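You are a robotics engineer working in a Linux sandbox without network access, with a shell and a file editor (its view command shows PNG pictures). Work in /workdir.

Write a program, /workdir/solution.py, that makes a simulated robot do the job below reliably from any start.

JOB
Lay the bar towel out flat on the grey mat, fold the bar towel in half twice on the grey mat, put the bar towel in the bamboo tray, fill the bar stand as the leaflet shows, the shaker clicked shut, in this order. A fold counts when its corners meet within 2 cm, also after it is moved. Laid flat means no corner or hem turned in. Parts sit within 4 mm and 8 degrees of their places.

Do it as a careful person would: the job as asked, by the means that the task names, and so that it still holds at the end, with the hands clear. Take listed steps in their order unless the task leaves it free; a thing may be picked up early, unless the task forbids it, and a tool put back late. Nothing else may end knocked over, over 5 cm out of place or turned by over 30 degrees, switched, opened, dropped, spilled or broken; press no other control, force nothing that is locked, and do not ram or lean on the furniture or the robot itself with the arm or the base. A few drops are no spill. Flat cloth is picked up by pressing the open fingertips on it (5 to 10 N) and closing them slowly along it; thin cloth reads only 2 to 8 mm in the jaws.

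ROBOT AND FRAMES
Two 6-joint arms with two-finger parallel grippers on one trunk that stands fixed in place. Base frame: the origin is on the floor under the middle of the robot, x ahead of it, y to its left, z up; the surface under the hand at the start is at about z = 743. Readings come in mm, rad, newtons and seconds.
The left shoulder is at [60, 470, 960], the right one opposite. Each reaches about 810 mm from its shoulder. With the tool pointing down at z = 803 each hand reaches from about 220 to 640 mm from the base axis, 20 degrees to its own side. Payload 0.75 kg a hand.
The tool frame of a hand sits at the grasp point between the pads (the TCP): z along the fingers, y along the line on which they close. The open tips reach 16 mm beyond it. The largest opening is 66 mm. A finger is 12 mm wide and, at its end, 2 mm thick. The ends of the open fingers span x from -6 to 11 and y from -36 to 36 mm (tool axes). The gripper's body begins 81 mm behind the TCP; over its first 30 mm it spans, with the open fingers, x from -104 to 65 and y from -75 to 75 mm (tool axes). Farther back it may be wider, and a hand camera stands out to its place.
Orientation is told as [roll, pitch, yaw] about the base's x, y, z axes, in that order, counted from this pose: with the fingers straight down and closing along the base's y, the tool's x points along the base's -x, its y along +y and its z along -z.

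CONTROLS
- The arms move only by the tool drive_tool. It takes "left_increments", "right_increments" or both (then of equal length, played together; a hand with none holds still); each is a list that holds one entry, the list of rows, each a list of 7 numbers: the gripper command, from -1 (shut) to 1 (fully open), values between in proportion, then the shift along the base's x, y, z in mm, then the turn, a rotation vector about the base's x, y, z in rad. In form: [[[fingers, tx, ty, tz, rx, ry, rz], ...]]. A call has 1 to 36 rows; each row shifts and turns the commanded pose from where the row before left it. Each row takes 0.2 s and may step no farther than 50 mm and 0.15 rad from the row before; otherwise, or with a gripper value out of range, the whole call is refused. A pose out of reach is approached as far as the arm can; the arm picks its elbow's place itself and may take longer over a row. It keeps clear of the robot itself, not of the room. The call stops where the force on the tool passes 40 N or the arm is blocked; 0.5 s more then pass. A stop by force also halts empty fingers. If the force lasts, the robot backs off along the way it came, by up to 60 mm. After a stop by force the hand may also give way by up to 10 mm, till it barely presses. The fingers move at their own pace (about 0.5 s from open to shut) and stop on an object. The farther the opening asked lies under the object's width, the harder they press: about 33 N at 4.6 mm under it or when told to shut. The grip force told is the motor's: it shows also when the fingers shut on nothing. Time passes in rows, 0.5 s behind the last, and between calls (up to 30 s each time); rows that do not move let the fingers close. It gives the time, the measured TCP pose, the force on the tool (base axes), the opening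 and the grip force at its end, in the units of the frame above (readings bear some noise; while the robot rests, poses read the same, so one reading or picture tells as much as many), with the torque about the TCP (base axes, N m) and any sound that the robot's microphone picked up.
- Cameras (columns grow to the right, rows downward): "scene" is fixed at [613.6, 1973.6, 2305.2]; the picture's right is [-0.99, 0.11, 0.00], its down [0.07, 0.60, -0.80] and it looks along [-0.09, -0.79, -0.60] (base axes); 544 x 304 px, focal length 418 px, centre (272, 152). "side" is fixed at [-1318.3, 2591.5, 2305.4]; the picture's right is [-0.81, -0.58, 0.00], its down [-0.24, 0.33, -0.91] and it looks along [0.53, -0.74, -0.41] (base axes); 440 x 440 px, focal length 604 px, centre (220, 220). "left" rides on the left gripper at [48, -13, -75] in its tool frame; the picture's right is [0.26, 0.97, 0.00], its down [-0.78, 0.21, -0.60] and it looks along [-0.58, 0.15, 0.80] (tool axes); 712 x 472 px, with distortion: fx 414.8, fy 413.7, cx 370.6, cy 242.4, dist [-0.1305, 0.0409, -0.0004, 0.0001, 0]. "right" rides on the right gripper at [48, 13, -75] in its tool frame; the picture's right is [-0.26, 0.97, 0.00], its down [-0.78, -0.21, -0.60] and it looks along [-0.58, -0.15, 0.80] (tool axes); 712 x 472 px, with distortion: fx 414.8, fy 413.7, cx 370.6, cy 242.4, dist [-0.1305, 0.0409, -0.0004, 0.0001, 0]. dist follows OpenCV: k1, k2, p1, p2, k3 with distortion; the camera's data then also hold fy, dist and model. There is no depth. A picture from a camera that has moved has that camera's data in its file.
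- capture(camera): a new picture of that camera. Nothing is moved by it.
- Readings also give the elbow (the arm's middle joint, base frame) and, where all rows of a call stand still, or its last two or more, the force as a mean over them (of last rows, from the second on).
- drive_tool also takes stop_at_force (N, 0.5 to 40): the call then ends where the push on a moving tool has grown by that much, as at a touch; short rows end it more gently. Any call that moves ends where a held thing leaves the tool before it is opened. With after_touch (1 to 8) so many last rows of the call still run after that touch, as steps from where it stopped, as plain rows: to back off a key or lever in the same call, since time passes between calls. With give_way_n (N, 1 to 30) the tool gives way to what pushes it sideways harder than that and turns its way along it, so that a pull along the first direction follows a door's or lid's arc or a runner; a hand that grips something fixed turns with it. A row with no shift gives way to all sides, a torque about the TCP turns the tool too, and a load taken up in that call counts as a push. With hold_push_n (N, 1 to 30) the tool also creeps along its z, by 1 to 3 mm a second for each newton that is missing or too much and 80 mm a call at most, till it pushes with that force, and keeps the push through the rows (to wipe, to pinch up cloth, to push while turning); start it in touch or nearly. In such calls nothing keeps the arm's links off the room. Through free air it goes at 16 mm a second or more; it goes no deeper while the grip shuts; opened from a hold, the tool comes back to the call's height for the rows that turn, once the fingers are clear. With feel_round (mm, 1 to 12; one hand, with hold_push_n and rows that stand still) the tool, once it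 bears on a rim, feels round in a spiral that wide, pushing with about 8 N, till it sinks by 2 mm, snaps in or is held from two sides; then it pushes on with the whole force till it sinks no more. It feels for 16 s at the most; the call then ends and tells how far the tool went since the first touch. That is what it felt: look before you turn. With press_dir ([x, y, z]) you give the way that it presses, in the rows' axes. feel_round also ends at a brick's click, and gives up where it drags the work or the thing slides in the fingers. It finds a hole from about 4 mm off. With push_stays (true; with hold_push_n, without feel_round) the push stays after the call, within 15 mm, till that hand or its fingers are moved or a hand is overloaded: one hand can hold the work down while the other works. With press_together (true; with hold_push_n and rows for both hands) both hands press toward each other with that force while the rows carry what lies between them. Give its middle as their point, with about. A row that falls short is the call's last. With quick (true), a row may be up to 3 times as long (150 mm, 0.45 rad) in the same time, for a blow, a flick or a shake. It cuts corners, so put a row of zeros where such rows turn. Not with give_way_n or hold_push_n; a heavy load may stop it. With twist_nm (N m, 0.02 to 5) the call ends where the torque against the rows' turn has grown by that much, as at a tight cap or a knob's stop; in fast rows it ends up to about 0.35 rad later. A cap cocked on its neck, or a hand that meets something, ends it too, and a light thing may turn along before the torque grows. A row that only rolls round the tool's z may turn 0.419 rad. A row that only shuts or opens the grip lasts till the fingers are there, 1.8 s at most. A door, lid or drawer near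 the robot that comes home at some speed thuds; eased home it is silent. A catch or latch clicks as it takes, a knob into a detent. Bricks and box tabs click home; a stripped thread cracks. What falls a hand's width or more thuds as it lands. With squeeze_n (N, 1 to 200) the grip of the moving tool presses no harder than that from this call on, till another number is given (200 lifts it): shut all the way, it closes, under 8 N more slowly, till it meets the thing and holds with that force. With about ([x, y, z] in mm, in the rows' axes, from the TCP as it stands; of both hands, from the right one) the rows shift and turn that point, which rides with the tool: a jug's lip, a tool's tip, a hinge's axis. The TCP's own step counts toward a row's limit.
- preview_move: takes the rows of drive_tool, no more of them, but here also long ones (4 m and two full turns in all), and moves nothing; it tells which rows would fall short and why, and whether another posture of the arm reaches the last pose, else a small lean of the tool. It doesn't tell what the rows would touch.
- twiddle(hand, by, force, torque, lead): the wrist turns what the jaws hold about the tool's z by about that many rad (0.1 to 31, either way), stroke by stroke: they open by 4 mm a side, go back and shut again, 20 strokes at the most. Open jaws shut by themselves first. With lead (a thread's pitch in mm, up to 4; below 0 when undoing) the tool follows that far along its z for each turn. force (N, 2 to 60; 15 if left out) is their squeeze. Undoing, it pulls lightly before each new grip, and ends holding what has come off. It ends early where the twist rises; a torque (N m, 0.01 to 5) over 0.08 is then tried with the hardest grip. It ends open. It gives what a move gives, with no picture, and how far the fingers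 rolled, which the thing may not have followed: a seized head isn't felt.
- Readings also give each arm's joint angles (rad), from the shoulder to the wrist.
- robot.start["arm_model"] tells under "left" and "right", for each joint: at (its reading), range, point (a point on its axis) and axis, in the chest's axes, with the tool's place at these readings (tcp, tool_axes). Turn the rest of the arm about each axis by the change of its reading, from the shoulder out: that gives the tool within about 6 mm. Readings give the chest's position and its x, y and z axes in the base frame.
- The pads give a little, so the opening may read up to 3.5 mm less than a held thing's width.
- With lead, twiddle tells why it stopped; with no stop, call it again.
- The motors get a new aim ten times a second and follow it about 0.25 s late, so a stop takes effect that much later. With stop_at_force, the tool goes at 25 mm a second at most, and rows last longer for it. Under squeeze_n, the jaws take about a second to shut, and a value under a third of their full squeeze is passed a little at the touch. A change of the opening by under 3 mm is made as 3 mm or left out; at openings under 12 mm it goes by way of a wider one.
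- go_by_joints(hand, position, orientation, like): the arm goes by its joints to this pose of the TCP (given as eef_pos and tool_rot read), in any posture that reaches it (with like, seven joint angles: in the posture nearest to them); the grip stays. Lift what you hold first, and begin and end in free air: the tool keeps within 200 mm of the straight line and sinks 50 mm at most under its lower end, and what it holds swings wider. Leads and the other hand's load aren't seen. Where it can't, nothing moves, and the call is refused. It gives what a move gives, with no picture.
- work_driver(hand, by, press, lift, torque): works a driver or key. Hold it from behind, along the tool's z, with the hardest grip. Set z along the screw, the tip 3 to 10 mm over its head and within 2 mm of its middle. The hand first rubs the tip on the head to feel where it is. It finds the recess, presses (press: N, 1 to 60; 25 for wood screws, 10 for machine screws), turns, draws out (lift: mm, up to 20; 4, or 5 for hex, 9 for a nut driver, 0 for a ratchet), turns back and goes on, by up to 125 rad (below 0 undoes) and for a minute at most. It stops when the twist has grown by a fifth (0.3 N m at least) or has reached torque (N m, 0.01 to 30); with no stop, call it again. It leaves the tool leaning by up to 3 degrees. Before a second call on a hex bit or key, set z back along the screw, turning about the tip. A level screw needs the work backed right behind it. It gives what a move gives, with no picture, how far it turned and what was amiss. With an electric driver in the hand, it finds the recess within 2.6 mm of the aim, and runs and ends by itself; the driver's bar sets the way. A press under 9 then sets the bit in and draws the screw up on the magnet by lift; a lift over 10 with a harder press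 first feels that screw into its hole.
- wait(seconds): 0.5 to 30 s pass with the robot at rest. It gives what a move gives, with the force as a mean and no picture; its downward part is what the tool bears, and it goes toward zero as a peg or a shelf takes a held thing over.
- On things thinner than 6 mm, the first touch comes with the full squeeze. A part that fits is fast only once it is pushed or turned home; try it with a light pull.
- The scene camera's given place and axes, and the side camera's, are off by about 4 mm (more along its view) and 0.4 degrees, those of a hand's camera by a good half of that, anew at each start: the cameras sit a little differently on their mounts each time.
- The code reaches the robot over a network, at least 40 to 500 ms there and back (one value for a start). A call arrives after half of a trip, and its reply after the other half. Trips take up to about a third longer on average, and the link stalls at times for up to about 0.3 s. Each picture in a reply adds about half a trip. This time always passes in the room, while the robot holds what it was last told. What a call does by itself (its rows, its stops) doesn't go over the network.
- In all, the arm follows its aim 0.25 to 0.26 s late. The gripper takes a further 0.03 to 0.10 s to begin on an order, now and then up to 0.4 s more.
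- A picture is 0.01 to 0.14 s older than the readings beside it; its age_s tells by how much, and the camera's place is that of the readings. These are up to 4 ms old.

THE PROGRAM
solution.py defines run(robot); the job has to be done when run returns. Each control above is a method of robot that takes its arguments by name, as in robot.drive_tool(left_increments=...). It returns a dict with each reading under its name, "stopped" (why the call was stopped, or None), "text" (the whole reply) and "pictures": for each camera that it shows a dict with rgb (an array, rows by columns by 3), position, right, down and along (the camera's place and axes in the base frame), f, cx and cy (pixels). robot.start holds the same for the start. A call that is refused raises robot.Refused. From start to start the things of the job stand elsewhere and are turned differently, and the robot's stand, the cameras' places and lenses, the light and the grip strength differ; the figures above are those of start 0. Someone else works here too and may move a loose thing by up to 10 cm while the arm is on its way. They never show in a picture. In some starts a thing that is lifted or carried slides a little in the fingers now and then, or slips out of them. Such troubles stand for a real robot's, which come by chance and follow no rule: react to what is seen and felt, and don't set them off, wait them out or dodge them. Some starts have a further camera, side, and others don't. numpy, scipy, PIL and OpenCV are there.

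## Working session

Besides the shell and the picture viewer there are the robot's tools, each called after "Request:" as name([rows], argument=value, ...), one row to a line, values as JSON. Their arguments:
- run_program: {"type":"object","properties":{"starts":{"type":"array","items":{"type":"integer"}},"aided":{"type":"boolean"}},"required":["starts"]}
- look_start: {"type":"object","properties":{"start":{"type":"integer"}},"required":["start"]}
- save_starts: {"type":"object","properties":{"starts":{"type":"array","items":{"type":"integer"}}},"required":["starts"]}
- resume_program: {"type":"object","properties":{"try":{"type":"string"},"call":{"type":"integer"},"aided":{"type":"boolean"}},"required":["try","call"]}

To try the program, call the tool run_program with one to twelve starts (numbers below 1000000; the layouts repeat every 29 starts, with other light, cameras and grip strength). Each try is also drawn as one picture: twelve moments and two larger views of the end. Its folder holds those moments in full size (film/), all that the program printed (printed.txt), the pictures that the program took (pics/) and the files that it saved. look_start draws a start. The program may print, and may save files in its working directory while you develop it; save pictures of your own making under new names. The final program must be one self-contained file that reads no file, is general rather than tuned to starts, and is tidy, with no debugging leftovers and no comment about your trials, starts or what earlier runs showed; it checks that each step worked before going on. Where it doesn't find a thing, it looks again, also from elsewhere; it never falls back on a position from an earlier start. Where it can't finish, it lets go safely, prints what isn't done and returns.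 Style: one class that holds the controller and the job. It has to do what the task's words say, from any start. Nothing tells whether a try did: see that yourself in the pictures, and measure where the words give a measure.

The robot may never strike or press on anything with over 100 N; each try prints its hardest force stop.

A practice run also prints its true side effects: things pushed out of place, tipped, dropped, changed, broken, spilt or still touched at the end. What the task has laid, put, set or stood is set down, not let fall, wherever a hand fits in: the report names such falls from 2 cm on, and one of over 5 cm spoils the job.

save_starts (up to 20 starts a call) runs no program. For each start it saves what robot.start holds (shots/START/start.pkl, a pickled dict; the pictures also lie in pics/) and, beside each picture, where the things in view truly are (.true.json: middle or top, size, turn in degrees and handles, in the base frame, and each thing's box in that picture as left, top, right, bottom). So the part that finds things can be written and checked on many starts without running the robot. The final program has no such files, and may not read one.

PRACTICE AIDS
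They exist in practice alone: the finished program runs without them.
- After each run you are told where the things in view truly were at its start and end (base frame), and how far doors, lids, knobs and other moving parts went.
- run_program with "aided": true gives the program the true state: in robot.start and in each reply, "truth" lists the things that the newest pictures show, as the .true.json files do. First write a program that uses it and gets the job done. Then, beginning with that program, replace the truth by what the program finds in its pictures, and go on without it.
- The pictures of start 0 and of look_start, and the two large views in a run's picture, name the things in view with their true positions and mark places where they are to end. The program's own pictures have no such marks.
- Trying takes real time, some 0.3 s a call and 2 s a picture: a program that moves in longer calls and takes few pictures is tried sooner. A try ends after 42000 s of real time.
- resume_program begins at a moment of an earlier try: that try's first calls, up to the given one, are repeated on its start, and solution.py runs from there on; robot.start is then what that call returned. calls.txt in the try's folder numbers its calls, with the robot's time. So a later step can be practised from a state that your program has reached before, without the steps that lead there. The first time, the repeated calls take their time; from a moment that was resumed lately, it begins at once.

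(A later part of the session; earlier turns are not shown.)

```bash
cd /workdir && ls src; wc -l src/*
```

```text
00_head.py
05_funcs.py
10_arm.py
20_calib.py
30_cloth_vision.py
40_towel.py
50_bar_vision.py
60_bar.py
90_main.py
    93 src/00_head.py
   263 src/05_funcs.py
   247 src/10_arm.py
   180 src/20_calib.py
   226 src/30_cloth_vision.py
   494 src/40_towel.py
   261 src/50_bar_vision.py
   391 src/60_bar.py
    28 src/90_main.py
  2183 total
```

```bash
cd /workdir && cat src/00_head.py src/40_towel.py
```

```text
"""Fold the bar towel into its tray, then fill the bar stand as the leaflet shows.

The arms are first calibrated on the grey mat with the hand cameras, which then find all the things of the job.
The towel is opened corner by corner, laid out, folded lengthwise and across, and drawn into the tray.
The left hand sets the bar parts into the stand, while the right one watches from the side.

Lengths are in mm and angles in rad. A pose is a pair (position, rotation matrix) in the base frame.
A view is a picture with its camera's data; a chart is a picture redrawn on a level plane, as seen from above.
"""
from contextlib import suppress
from itertools import product

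import cv2
import numpy as np
from scipy import ndimage
from scipy.optimize import least_squares
from scipy.spatial.transform import Rotation

HANDS = ("left", "right")
SIDE = {"left": 1, "right": -1}
OTHER = {"left": "right", "right": "left"}
UP = np.array([0.0, 0.0, 1.0])
FINGERS_DOWN = np.diag([-1.0, 1.0, -1.0])

JOINTS = [0, 1, 3, 4, 5, 6]
# How far each joint trails its command: by friction, and for each N m of load by more friction and by yielding.
JOINT_PLAY = np.array([2.7, 7.0, 2.0, 2.6, 4.2, 2.4]) * 1e-3
LOAD_PLAY = 1.8e-3
JOINT_GIVE = np.array([8.0, 4.5, 5.5, 12.0, 12.0, 0.0]) * 1e-3
# Expected size of an arm's errors: joint zeros, bending per N m of its own weight, shift of its foot.
ARM_ERROR = np.r_[np.radians([1, 1, 1, 3, 3, 3]), np.radians([0.01, 0.1, 0.2, 0.3, 0.6, 0.3]), 6, 3, 2]
# The front and the top of the beam that bears the arms.
BEAM_X, BEAM_Z = 175.0, 836.0

FULL_OPENING = 66.0
TIP = np.array([3.5, 0.0, 15.7])
PAD = np.array([3.0, 0.0, 8.0])
# Straight edges of a finger in the tool frame; y counts outward from the pad.
FINGER_EDGES = np.array([[[7.0, 0.0, 15.65], [0.0, 0.0, 15.69]],
                         [[-2.91, 0.32, 12.0], [-12.57, 2.97, -15.0]],
                         [[8.78, 3.97, 12.0], [13.31, 13.18, -10.0]]])

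TABLE_Z = 740.0
MAT_Z = 743.0
MAT_HALF = np.array([170.0, 220.0])
CLOTH_Z = MAT_Z + 1
TRAY_Z = 746.0
TRAY_RIM_Z = 762.0
TRAY_HALF = np.array([101.5, 126.5])
CHART_ORIGIN = np.array([160.0, -720.0, 0.0])
CHART_SIZE = (720, 1400)

TOWEL_HALF = np.array([137.0, 187.0])
# How far the outermost stripes lie from the two long hems.
STRIPE_MARGINS = (15.3, 23.3)
STRIPE_PITCH = 58.85
SPREAD_TRIES = 40
TOWEL_TRIES = 4
PINCH_FORCE = 5.5
# The score of a corner that lies flat, and the least opening that fingers with cloth between them read.
FLAT_CORNER = 0.55
CLOTH_GAP = 0.25
# The width of cloth that a pinch gathers.
PLEAT = 52.0
# The strip is the towel folded once; the back is the closed side of a fold.
STRIP_LEAN = 0.25
STRIP_MIDDLE = 68.0
HEM_GRIP = {"bite": 26.0, "thickness": 2.0}
BACK_GRIP = {"bite": 22.0, "thickness": 14.0, "nudge": 12.0}
BACK_ROLL = -0.3
EDGE_ROLL = 0.35

# Outlines of the round bar parts: pairs of height and radius, from the foot up.
PROFILES = {name: np.array(profile, float) for name, profile in {
    "tin": [(0, 24.5), (75, 27.6), (100, 27.7)],
    "dome": [(0, 26.5), (7.9, 26.5), (8, 28.8), (18, 28.8), (26, 26), (32, 20), (36, 12.6), (48.5, 12)],
    "cap": [(0, 16.8), (20, 16.8), (23, 14.8)],
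    "jigger": [(0, 17.5), (35, 9), (39, 9), (74, 17.2)],
    "bottle": [(0, 14), (3, 15.4), (55, 15.5), (67, 7.5), (72.9, 7.5), (73, 9.3), (90, 9.3)],
    "muddler": [(0, 12.5), (30, 13), (72, 8), (84, 8), (107, 11), (114, 11), (123, 8.6), (125, 5)]}.items()}
# The stand's holes: distance along it from its middle, and radius.
HOLES = {"tin": (-74.7, 27.1), "jigger": (-8.2, 19.6), "bottle": (43.9, 17.2), "muddler": (89.3, 14.6)}
STAND_HALF = np.array([110.0, 40.0])
STAND_Z = 770.0
OVER_BAR_Z = 940.0
BAR_TRIES = 12
GOOD_FIT, SURE_FIT = 0.5, 0.65
TOUCH_FORCE = 6.0
LABEL_DEGREES = 125
# For each part, in the leaflet's order: the height at which it is gripped, and how deep it sinks into its seat.
GRIPS = {"tin": (94, 22), "dome": (46.5, 8), "cap": (16, 13.5),
         "jigger": (69, 22), "bottle": (81, 22), "muddler": (111, 22)}
SITS_ON = {"dome": "tin", "cap": "dome"}

    # ------------------------------------------------------------------ handling cloth

    def ground(self, point):
        """Height of cloth that lies at a place."""
        if (np.abs((point - self.tray[0]) @ self.tray[1])[:2] < TRAY_HALF).all():
            return TRAY_Z + 4
        return CLOTH_Z if (np.abs(point - self.mat)[:2] < MAT_HALF + 10).all() else TABLE_Z + 1

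    def first_clear(self, hand, choices, rises, opening=FULL_OPENING):
        """The first of several lists of poses that is in reach, also some way up and down, and has room."""
        shape = np.r_[hand_shape(opening), TIP + np.outer(np.linspace(-0.5, 0.5, 15), [0, opening, 0])]
        best, most = None, -np.inf
        for poses in choices:
            if all(self.in_reach(hand, pose, rises) for pose in poses):
                room = min(self.room(placed(pose, shape)) for pose in poses)
                if room > 12:
                    return poses
                if room > most + 1:
                    best, most = poses, room
        if most < 0:
            raise Trouble(f"the {hand} hand cannot get at the towel")
        return best

    def touch_pose(self, hand, point, heading, opening=PLEAT):
        """Both fingertips level at a point, closing across heading or nearly so."""
        choices = sorted((2 * abs(skew) + 0.7 * abs(lean) + 1.5 * back, heading + skew + np.pi * back, lean)
                         for skew in np.linspace(-0.6, 0.6, 7) for lean in np.linspace(-0.5, 0.7, 25)
                         for back in (0, 1))
        return self.first_clear(hand, ([(point - attitude(way, lean) @ lowest_tip(lean), attitude(way, lean))]
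                                       for _, way, lean in choices), (-10, 70), opening)[0]

    def facing(self, hand, tip, roll=0.0):
        """A pose that faces the other hand with the fingertips at a point, tipped as far as reach and room require."""
        axis = unit([-SIDE[hand], -np.clip((tip[2] - CLOTH_Z - 20) / 40, 0, 2), 0])
        rotations = [turn(tilt * axis) @ turn([0, less - roll, 0]) @ attitude(-SIDE[hand] * np.pi / 2, 0.1)
                     for less in (0.0, 0.1, 0.2) for tilt in sorted(np.arange(-0.4, 1.5, 0.05), key=abs)]
        return self.first_clear(hand, [[(tip - rotation @ TIP, rotation)] for rotation in rotations], (-5, 12))[0]

    def pair(self, middle, half, roll=0.0):
        """Poses of both hands that face each other, to the left and right of a middle."""
        return {hand: self.facing(hand, middle + [0, SIDE[hand] * half, 0], roll) for hand in HANDS}

    def span(self):
        return norm(self.tip("left") - self.tip("right"))

    def has_cloth(self, hand):
        return self.opening[hand] == 0 and self.gap(hand) >= CLOTH_GAP

    def check_hold(self, hands):
        """Make sure that hands still have the towel; after a stop they first shut again."""
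        if self.now["stopped"]:
            self.set_fingers(hands, 0, 1)
        for hand in hands:
            if not self.has_cloth(hand):
                raise Trouble(f"the towel is not in the {hand} hand")

    def come_down(self, goals, opening):
        """Bring the fingertips from above to just over the cloth."""
        self.opening.update({hand: opening for hand in goals})
        self.swing({hand: raised(pose, 70) for hand, pose in goals.items()})
        for rise in (14, 4):
            self.glide({hand: [raised(pose, rise)] for hand, pose in goals.items()}, 30)

    def rise(self, hands, height):
        """Raise hands, and more if their command lay so deep under what they pressed on that they stayed there."""
        before = {hand: self.tip(hand)[2] for hand in hands}
        for rows in (height // 15, 1, 1, 2, 2):
            self.drive(dict.fromkeys(hands, np.tile([0, 0, 15, 0, 0, 0], (rows, 1))))
            hands = [hand for hand in hands if self.tip(hand)[2] < before[hand] + 8]
            if not hands:
                return

    def close_on_cloth(self, hand, rows, openings):
        """Press the fingertips down and close them slowly along the cloth.

        Cloth that shifts between the pads may end the call early; the fingers then go on from where they are.
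        """
        for _ in range(5):
            if not self.drive({hand: rows}, {hand: openings}, **pressing(PINCH_FORCE)):
                break
            rest = openings < self.gap(hand) - 2
            rows, openings = np.r_[np.zeros((3, 6)), rows[rest]], np.r_[[self.gap(hand)] * 3, openings[rest]]
            openings[-1] = 0

    def pinch(self, goals, opening=PLEAT):
        """Gather a pleat of the uppermost layer with one hand after the other, and lift it a little."""
        self.come_down(goals, opening)
        ramp = np.r_[[opening] * 4, np.arange(opening - 4, 31, -4), 26, 20, 12, 0, 0]
        for hand in goals:
            self.close_on_cloth(hand, np.zeros((len(ramp), 6)), ramp)
        self.rise(list(goals), 30)
        self.say('pinch', {h: self.gap(h) for h in goals})  #DBG

    def take_edge(self, hand, edge, along, inward, bite, thickness, nudge=0.0):
        """Grip cloth at a point of its edge: one finger holds it down, while the other closes in and scrapes it up.

        A nudge inward first makes the back of a fold rear up. Tells whether the hand has all layers.
        """
        opening = bite + 10 + 0.65 * thickness
        openings = slow_closing(opening)

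        def poses(skew, lean):
            side, way = np.array([along, inward]) @ turn(skew * np.cross(along, inward)).T
            rotation = attitude(bearing(side), lean)
            return [edge_pose(edge + bite * way, way, rotation, thickness, width) for width in openings]

        choices = sorted((abs(lean) + 4 * abs(skew), skew, lean)
                         for skew in np.linspace(-0.3, 0.3, 5) for lean in np.linspace(-0.5, 0.9, 29))
        path = self.first_clear(hand, (poses(*choice) for _, *choice in choices), (-10, 70), opening - 10)
        self.come_down({hand: path[0]}, opening)
        rows = increments(path)
        if nudge:
            rows = np.r_[rows[:5], np.tile(np.r_[nudge / 3 * inward, 0, 0, 0], (3, 1)), rows[4:]]
            openings = np.r_[[opening] * 4, openings]
        self.close_on_cloth(hand, rows, openings[1:])
        self.rise([hand], 30)
        self.say('pinch', {hand: self.gap(hand)})  #DBG
        if self.gap(hand) > 0.22 * thickness:
            return True
        self.let_go([hand])
        return False

    def carry(self, stations, step=30.0):
        """Lead the hands that hold the towel through a list of poses by hand."""
        stopped = self.glide({hand: [poses[hand] for poses in stations] for hand in stations[0]}, step)
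        self.check_hold(stations[0])
        if stopped:
            raise Trouble("the hands were stopped while they carried the towel")

    def tauten(self, middle, half):
        """Lift the towel to a place and part the hands, but not against taut cloth. Tells half of their distance."""
        self.carry([self.pair(middle, min(self.span() / 2, half) - 12)])
        stopped = self.glide({hand: [pose] for hand, pose in self.pair(middle, half).items()}, stop_at_force=18)
        self.check_hold(HANDS)
        self.say('taut', self.span(), 2 * half, bool(stopped), self.force('left'), self.force('right'))  #DBG
        return min(half, self.span() / 2 + (0 if stopped else 4))

    def let_go(self, hands):
        """Open the fingers, but wide only once they have left the cloth."""
        if self.has_cloth("right"):
            self.last_grip = at_height(self.tip("right"), CLOTH_Z)
        self.set_fingers(hands, 20, 2)
        rows = np.tile([0, 0, 14, 0, 0, 0], (5, 1))
        self.drive(dict.fromkeys(hands, rows), dict.fromkeys(hands, [20, 20, 24, 45, FULL_OPENING]))

    def leave_towel(self):
        """Lower the towel onto the table if a hand still has it, let go, and bring both hands to rest."""
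        keeper = max(filter(self.has_cloth, HANDS[::-1]), key=lambda hand: min(self.gap(hand), 1.2), default=None)
        for hand in sorted(HANDS, key=lambda hand: hand == keeper):
            if hand == keeper:
                with suppress(Trouble):
                    if self.tip(hand)[2] > CLOTH_Z + 130:
                        self.trail(hand)
                    position, rotation = self.pose(hand)
                    low = at_height(position, min(position[2], TRAY_RIM_Z + 30))
                    self.glide({hand: [self.aloft(hand, low, rotation)]})
            if self.opening[hand] < FULL_OPENING or self.tip(hand)[2] < CLOTH_Z + 50:
                self.let_go([hand])
            self.swing({hand: self.resting_pose(hand)})

    # ------------------------------------------------------------------ spreading the towel

    def take_corner(self, hand, corner, inset):
        """Take a flat corner by the edge of its long hem, which leaves no pleat. Tells whether the hand has it."""
        self.inset[hand] = inset
        with suppress(Trouble):
            for _ in range(3):
                corner = self.inspect_corner(hand, corner["point"])
                self.say('take', hand, round(corner['score'], 2))  #DBG
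                if corner["score"] < FLAT_CORNER - 0.25:
                    break
                edge = corner["point"] + inset * corner["long"]
                if self.take_edge(hand, edge, corner["long"], corner["short"], **HEM_GRIP):
                    return True
        return False

    def take_side(self, hand, towel, corner, axis, inset, grip):
        """Take the lying towel by a side along one of its axes, at some distance from a corner (two signs)."""
        sides = -towel["axes"].T[:2] * np.array(corner)[:, None]
        along, inward = sides[axis], sides[1 - axis]
        for _ in range(3):
            edge = self.find_edge(hand, towel["middle"] - towel["size"] / 2 @ sides, along, inward, inset)
            if self.take_edge(hand, edge, along, inward, **grip):
                return
        raise Trouble(f"the {hand} hand does not get hold of the towel")

    def take_any_corner(self, hand, view):
        """Pick the towel up by what looks most like a corner; if it was held before, by the end far from that hold.

        Where several corners may lie on each other, both fingers come down on the uppermost one.
        Tells whether the towel is in reach.
        """
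        fresh = self.folded or self.last_grip is None
        origin, scale = (view["middle"], 400) if fresh else (self.last_grip, 30)
        if self.folded:
            origin, scale = view["middle"] - [70, 90, 0], 100

        def merit(corner):
            return corner["score"] + norm(corner["point"] - origin) / scale + self.dice.uniform(0, 0.1)

        middle = {"point": view["middle"], "inward": -compass(self.outward(hand, view["middle"])), "score": 1}
        for corner in sorted(view["corners"], key=merit, reverse=True) + [middle]:
            run, aside, _ = ((view["outline"] - corner["point"]) @ turn(bearing(corner["point"] - origin) * UP)).T
< truncated lines 298-332 >
....swing({hand: self.aloft(hand, [min(position[0], 540), position[1], 1130], rotation, 25)})
        for point, step in (([x, first, 1200], 35), ([x, first + 0.72 * (last - first), 880], 30),
                            ([x, last - farther, 845 + farther], 25)):
            places = np.linspace(self.pose(hand)[0], point, 4)[1:]
            self.glide({hand: [self.aloft(hand, place, rotation, 25) for place in places]}, step)

    def hold_diagonal(self):
        """Trail the towel by a corner, and take the corner at its far end with the left hand.

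        Tells whether the flap with that corner's long hem will hang on the far side (1) or on the near one (-1).
        """
        self.pick_up_towel()
        longest = 0
        for twist, farther, least in ((0.1, 0, 80), (1.3, 30, 80), (0.7, 30, 75), (-0.5, 30, 70), (2.0, 30, 55)):
            self.trail("right", twist, farther)
            self.check_hold(["right"])
            held = self.tip("right")
            view = self.see_towel(self.look_at("left", at_height(held + [0, 310, 0], CLOTH_Z), -1.4))
            end = max(view["corners"], key=lambda corner: corner["point"][1] + 25 * corner["score"],
                      default={"point": held, "score": 0})
            self.say('end len', norm(end["point"] - held), 'score', end.get('score'), 'long' in end and self.open_length(view, end)); self.tw()  #DBG
            is_open = end["score"] > FLAT_CORNER - 0.1 and self.open_length(view, end) >= least
            longest = max(longest, norm(end["point"] - held))
            if longest < (1.54 if is_open else 1.36) * norm(TOWEL_HALF):
                break
            if is_open and self.take_corner("left", end, 12.5):
                line = at_height(held - end["point"], 0)
                stripes = np.array([self.stripe_direction(view, end["point"] + part * line, 30)
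                                    for part in (0.15, 0.45, 0.6)])
                return 1 if np.sin(2 * (bearing(stripes.T) - bearing(line))).sum() > 0 else -1
            self.swing({"left": self.resting_pose("left")})
        raise Trouble("the trailing towel does not end in an open corner")

    def lay_doubled(self, way):
        """Lay the towel down doubled along its diagonal, and free the right hand.

        Tells the upper flap's corner, if it shows.
        """
        place = np.array([400, min(self.mat[1] - 40, -50), CLOTH_Z])
        half = self.tauten(place + 310 * UP, 186)
        wipes = ((70, 240), (-50, 120), (-130, 110), (-140, 280), (-140, 230), (20, 70), (120, 32))
        self.carry([self.pair(place + [-way * x, 0, z], half) for x, z in wipes])
        self.let_go(["right"])
        held = at_height(self.tip("left"), CLOTH_Z)
        view = self.see_towel(self.look_at("right", held + [way * 150, -270, 0], 1.3, 400))

        def merit(corner):
            hem = held - corner["point"]
            stripes = self.stripe_direction(view, corner["point"] + 0.55 * hem + 25 * corner["short"], 35)
            covered = abs(stripes @ corner["long"]) < 0.85
            misfit = abs(norm(hem) - 2 * TOWEL_HALF[1] + 25)
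            return corner["score"] + unit(hem) @ corner["long"] / 2 - misfit / 50 - 2 * covered

        self.say('flap', way, np.array([merit(c) for c in view["corners"]])); self.tw(); self.mark('W')  #DBG
        return max((corner for corner in view["corners"] if merit(corner) > 0), key=merit, default=None)

    def hold_long_hem(self, way):
        """Change the right hand's hold from the end of the diagonal to the end of the left hand's long hem."""
        corner = self.lay_doubled(way)
        if corner is None:
            view = self.see_towel(self.look_at("right", self.last_grip, 1.3, 330))
            self.last_grip = self.tip("left")
            if view["corners"] and self.take_any_corner("right", view):
                corner = self.lay_doubled(-way)
        if corner is None or not self.take_corner("right", corner, 16):
            raise Trouble("the corner of the towel's upper flap does not lie open")

    def towel_place(self):
        """Where the flat towel's middle belongs: on the mat, toward where the arms reach best and away from the bar."""
        best = [414, min([-25] + [foot[1] - 280 for foot in self.parts.values()])]
        return at_height(np.clip(best, self.mat[:2] - 18, self.mat[:2] + 14), CLOTH_Z)

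    def lay_out(self):
        """Let the towel hang from a long hem and draw it onto the mat, toward the robot."""
        left, right = (self.inset[hand] for hand in HANDS)
        place = self.towel_place() + [0, (right - left) / 2, 0]
        half = self.tauten(place + [40, 0, 320], TOWEL_HALF[1] - (left + right) / 2 - 1)
        far = min(230, 665 - place[0])
        stations = ((far, 305, 0, 0), (far - 10, 265, 0, 0), (55, 160, 1, 0.1),
                    (-45, 77, 3, 0.2), (-108, 30, 4, 0.15), (-136, 8, 4, 0.1))
        self.carry([self.pair(place + [x, 0, z], half + stretch, roll) for x, z, stretch, roll in stations], 22)
        self.say('down', self.span(), self.tip('left') - place, self.tip('right') - place, self.force('left'), self.force('right'))  #DBG
        self.let_go(HANDS)

    def take_hem(self, towel, hems):
        """Take the laid towel by the long hem whose corners lie better, past whatever is turned in at its ends."""
        def merit(way):
            lack = max(2 * TOWEL_HALF[1] - norm(hems[way]["left"]["point"] - hems[way]["right"]["point"]), 10)
            return sum(np.clip(corner["score"], 0.2, 0.72) for corner in hems[way].values()) - lack / 100

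        for way in sorted((1, -1), key=merit, reverse=True):
            try:
                for hand in HANDS:
                    self.inset[hand] = 52 if hems[way][hand]["score"] < FLAT_CORNER - 0.1 else 14
                    self.say('hem', way, hand, self.inset[hand])  #DBG
                    self.take_side(hand, towel, (way, SIDE[hand]), 1, self.inset[hand], HEM_GRIP)
                return
            except Trouble as trouble:
                self.say('Trouble:', trouble)  #DBG
                self.leave_towel()
        raise Trouble("the hands do not get hold of a long hem")

    def spread_towel(self):
        """Lay the towel out flat on the mat, however it lies now. Tells how it and its corners lie then."""
        lays = 0
        for attempt in range(SPREAD_TRIES + 1):
            towel = self.survey_mat()
            hems = self.inspect_hems(towel) if towel and len(towel["points"]) > 2.4 * TOWEL_HALF.prod() else None
            if hems and self.lies_flat(towel, hems, min(12 + attempt, 17)):
                self.mark('flat')  #DBG
                return towel, hems
            if attempt == SPREAD_TRIES:
                break
            lays = lays + 1 if hems and lays < 5 else 0
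            try:
                if lays:
                    self.take_hem(towel, hems)
                else:
                    self.hold_long_hem(self.hold_diagonal())
                self.lay_out()
                self.mark('laid')  #DBG
            except Trouble as trouble:
                self.say('Trouble:', trouble)  #DBG
                lays += 2
                self.leave_towel()
        raise Trouble("the towel does not lie flat")

    # ------------------------------------------------------------------ folding

    def fold_lengthwise(self, towel, hems):
        """Lift the flat towel by both ends of its middle line, so that its halves fall together, and lay it down.

        The right hand keeps its hold.
        """
        (across, along, _), left, right = towel["axes"].T, TOWEL_HALF[1] - 22, 27 - TOWEL_HALF[1]
        middle = {}
        for hand, corner in hems[1].items():
            overhang = (corner["point"] - towel["middle"]) @ across - TOWEL_HALF[0]
            middle[hand] = towel["middle"] + np.clip(overhang, -7, 0) * across
        self.margins = self.stripe_margins(hems)
        self.say('margins', self.margins, [(m - towel["middle"]) @ across for m in middle.values()])  #DBG
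        self.folded = True
        self.pinch({"right": slanted(middle["right"] + right * along - 1.5 * across + 3 * UP, 0.65, np.pi / 2),
                    "left": self.touch_pose("left", middle["left"] + left * along + across, bearing(-along))})
        place = at_height([max(self.mat[0] - 38, 405), self.towel_place()[1]], CLOTH_Z)
        stations = ((10, 0, 170), (165, -20, 150), (115, -20, 115), (30, -20, 72),
                    (-30, -20, 42), (-70, -10, 20), (-100, 0, 6))
        self.carry([{"left": self.facing("left", point + [0, left, 0]),
                     "right": slanted(point + [0, right, 3], 0.65, np.pi / 2)} for point in place + stations], 20)
        self.let_go(["left"])
        self.mark('f1'); self.look('right'); self.tw()  #DBG

    def slant(self, hand, tip, roll, spin=0.0, lean=0.0, yaw=0.0):
        """A slanted pose, with the fingers swung farther away from the shoulder if it takes that."""
        return self.first_clear(hand, ([slanted(tip, roll - SIDE[hand] * more, spin, lean + ahead, yaw)]
                                       for more in np.arange(0.0, 1.5, 0.05) for ahead in (0.0, 0.1, 0.2)), (-8, 10))[0]

    def slide_to_middle(self):
        """Raise the strip's right end; while the left hand holds its back, the right one slides down to its middle."""
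        low, yaw = at_height(self.tip("right"), MAT_Z), 0.3
        along = compass(yaw + np.pi / 2)
        self.carry([{"right": slanted(low + rise, 0.65, np.pi / 2, 0, part * yaw)}
                    for rise, part in (([15, 3, 46], 0.3), ([91, 23, 105], 1))], 15)
        high = self.tip("right")
        away, *grips = (self.slant("left", high + y * along + z * UP, -0.9, np.pi / 2, 0, yaw / 2)
                        for y, z in ((70, 55), (29, -3), (26, -14), (26, -25)))
        self.opening["left"] = 48
        self.swing({"left": away})
        for grip in grips:
            self.set_fingers(["left"], 48, 2)
            self.glide({"left": [grip]}, 12)
            self.set_fingers(["left"], 0, 5)
            if self.gap("left") > 1:
                break
        self.check_hold(["left"])
        self.look('right'); self.say('beside', self.gap('left'), self.tip('left') - high); self.tw()  #DBG
        self.set_fingers(["right"], 36, 2)
        self.glide({"right": [slanted(high - 8 * along + [3, 0, -69], 0.9, np.pi / 2, 0, yaw)]}, 10)
        self.look('right'); self.say('slid', self.tip('right') - high); self.tw()  #DBG
        self.set_fingers(["right"], 0, 5)
        self.set_fingers(["left"], 30, 2)
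        self.drive({"left": np.tile(np.r_[10 * along + 16 * UP, 0, 0, 0], (4, 1))})
        self.carry([{"right": slanted(low + place, 0.8, spin)}
                    for place, spin in (([81, 2, 24], 0.9), ([75, -3, 8], 0.7))], 15)

    def square_grip(self):
        """Let the strip's end rest on the lower finger, turn the right hand square to it and grip again."""
        tip = at_height(self.tip("right"), MAT_Z + 7)
        parts = np.r_[0, 0, 0, np.linspace(0, 1, 7), [1] * 7]
        openings = np.r_[8, 16, 24, [30] * 7, 24, 18, 12, 6, 0, 0, 0]
        track = [self.joints("right")]
        for part, opening in zip(parts, openings):
            pose = slanted(tip, 0.8, 0.7 * (1 - part), STRIP_LEAN * part, 0, opening)
            track.append(self.reach("right", pose, track[-1]))
            if track[-1] is None:
                raise Trouble("the right hand cannot turn at the towel's end")
        self.follow({"right": track[1:]}, openings={"right": openings})
        self.check_hold(["right"])

    def lead_edge(self, stations, lean=0.0, yaw=0.0, step=20.0):
        """Lead the edge in the right hand through stations: places of the fingertip, each with a roll."""
        self.carry([{"right": self.slant("right", tip, roll, 0, lean, yaw)} for tip, roll in stations], step)

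    def fold_across(self):
        """Draw the strip by its right end well into that hand's reach, and turn the end over onto the other."""
        tip = self.tip("right")
        corner, axes = self.survey_strip(tip + [0, 60, 0], 280)
        across, along, _ = (corner - tip) @ axes
        bite = 2 * TOWEL_HALF[1] - along
        self.say('held', across, bite, self.gap('right')); self.look('right'); self.tw()  #DBG
        start = at_height([tip[0] + 15, self.mat[1] - MAT_HALF[1] + 42 - TOWEL_HALF[1] + bite], CLOTH_Z + 70)
        self.lead_edge([(at_height(tip - [0, 15, 0], start[2]), 0.7), (start, 0.7)], STRIP_LEAN)
        corner, axes = self.survey_strip(start + [0, along - 150, 0], 150)
        end = corner - axes @ [across - 2, 26 + 0.4 * bite, 0]
        self.say('left end', end - self.mat, bearing(axes[:, 0])); self.tw()  #DBG
        for arc in (((0.12, 90), (0.35, 120), (0.6, 110), (0.85, 65), (0.97, 30)), ((1, 19),)):
            stations = [(at_height(start + part * (end - start), CLOTH_Z + z), 0.55 - 1.1 * part) for part, z in arc]
            self.lead_edge(stations, STRIP_LEAN, bearing(axes[:, 0]))
        self.say('flipped', self.tip('right') - end, self.gap('right')); self.look('right'); self.tw()  #DBG
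        self.set_fingers(["right"], 18, 2)
        self.glide({"right": [self.slant("right", end + [0, y, z], -0.5, 0, STRIP_LEAN)
                              for y, z in ((15, 24), (35, 45), (35, 90))]}, 12)
        self.mark('f2')  #DBG
        return self.check_folds(self.survey_mat())

    def draw_into_tray(self, towel):
        """Take the folded towel by its back and draw it over the rim, with its open end trailing."""
        self.swing({"left": self.resting_pose("left")})
        self.find_tray()
        self.take_side("right", towel, (-1, -1), 0, STRIP_MIDDLE, BACK_GRIP)
        self.tw()  #DBG
        tips = placed(self.tray, np.array([[0, 90, 70], [0, -35, 45], [0, -70, 12]]))
        self.lead_edge([(tip, BACK_ROLL) for tip in (at_height(self.tip("right") - [0, 5, 0], tips[0, 2]), *tips)],
                       0, bearing(self.tray[1][:, 0]), 15)
        self.drive({"right": np.tile([0, -3, 1, 0, 0, 0], (4, 1))}, {"right": [12, 20, 28, 36]})
        self.rise(["right"], 60)
        self.mark('tray')  #DBG
        self.find_tray()
        towel = self.check_folds(self.survey_tray())
        if (np.abs((towel["points"] - self.tray[0]) @ self.tray[1])[:, :2] > TRAY_HALF + 4).any():
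            raise Trouble("the towel lies on the tray's rim")

    def put_towel_away(self):
        """Spread the towel, fold it twice and put it in the tray; if a step fails, begin anew."""
        for _ in range(TOWEL_TRIES):
            towel, hems = self.spread_towel()
            try:
                self.fold_lengthwise(towel, hems)
                self.slide_to_middle()
                self.square_grip()
                return self.draw_into_tray(self.fold_across())
            except Trouble as trouble:
                self.say('Trouble (towel):', trouble)  #DBG
                reason = trouble
                self.leave_towel()
        raise reason
```

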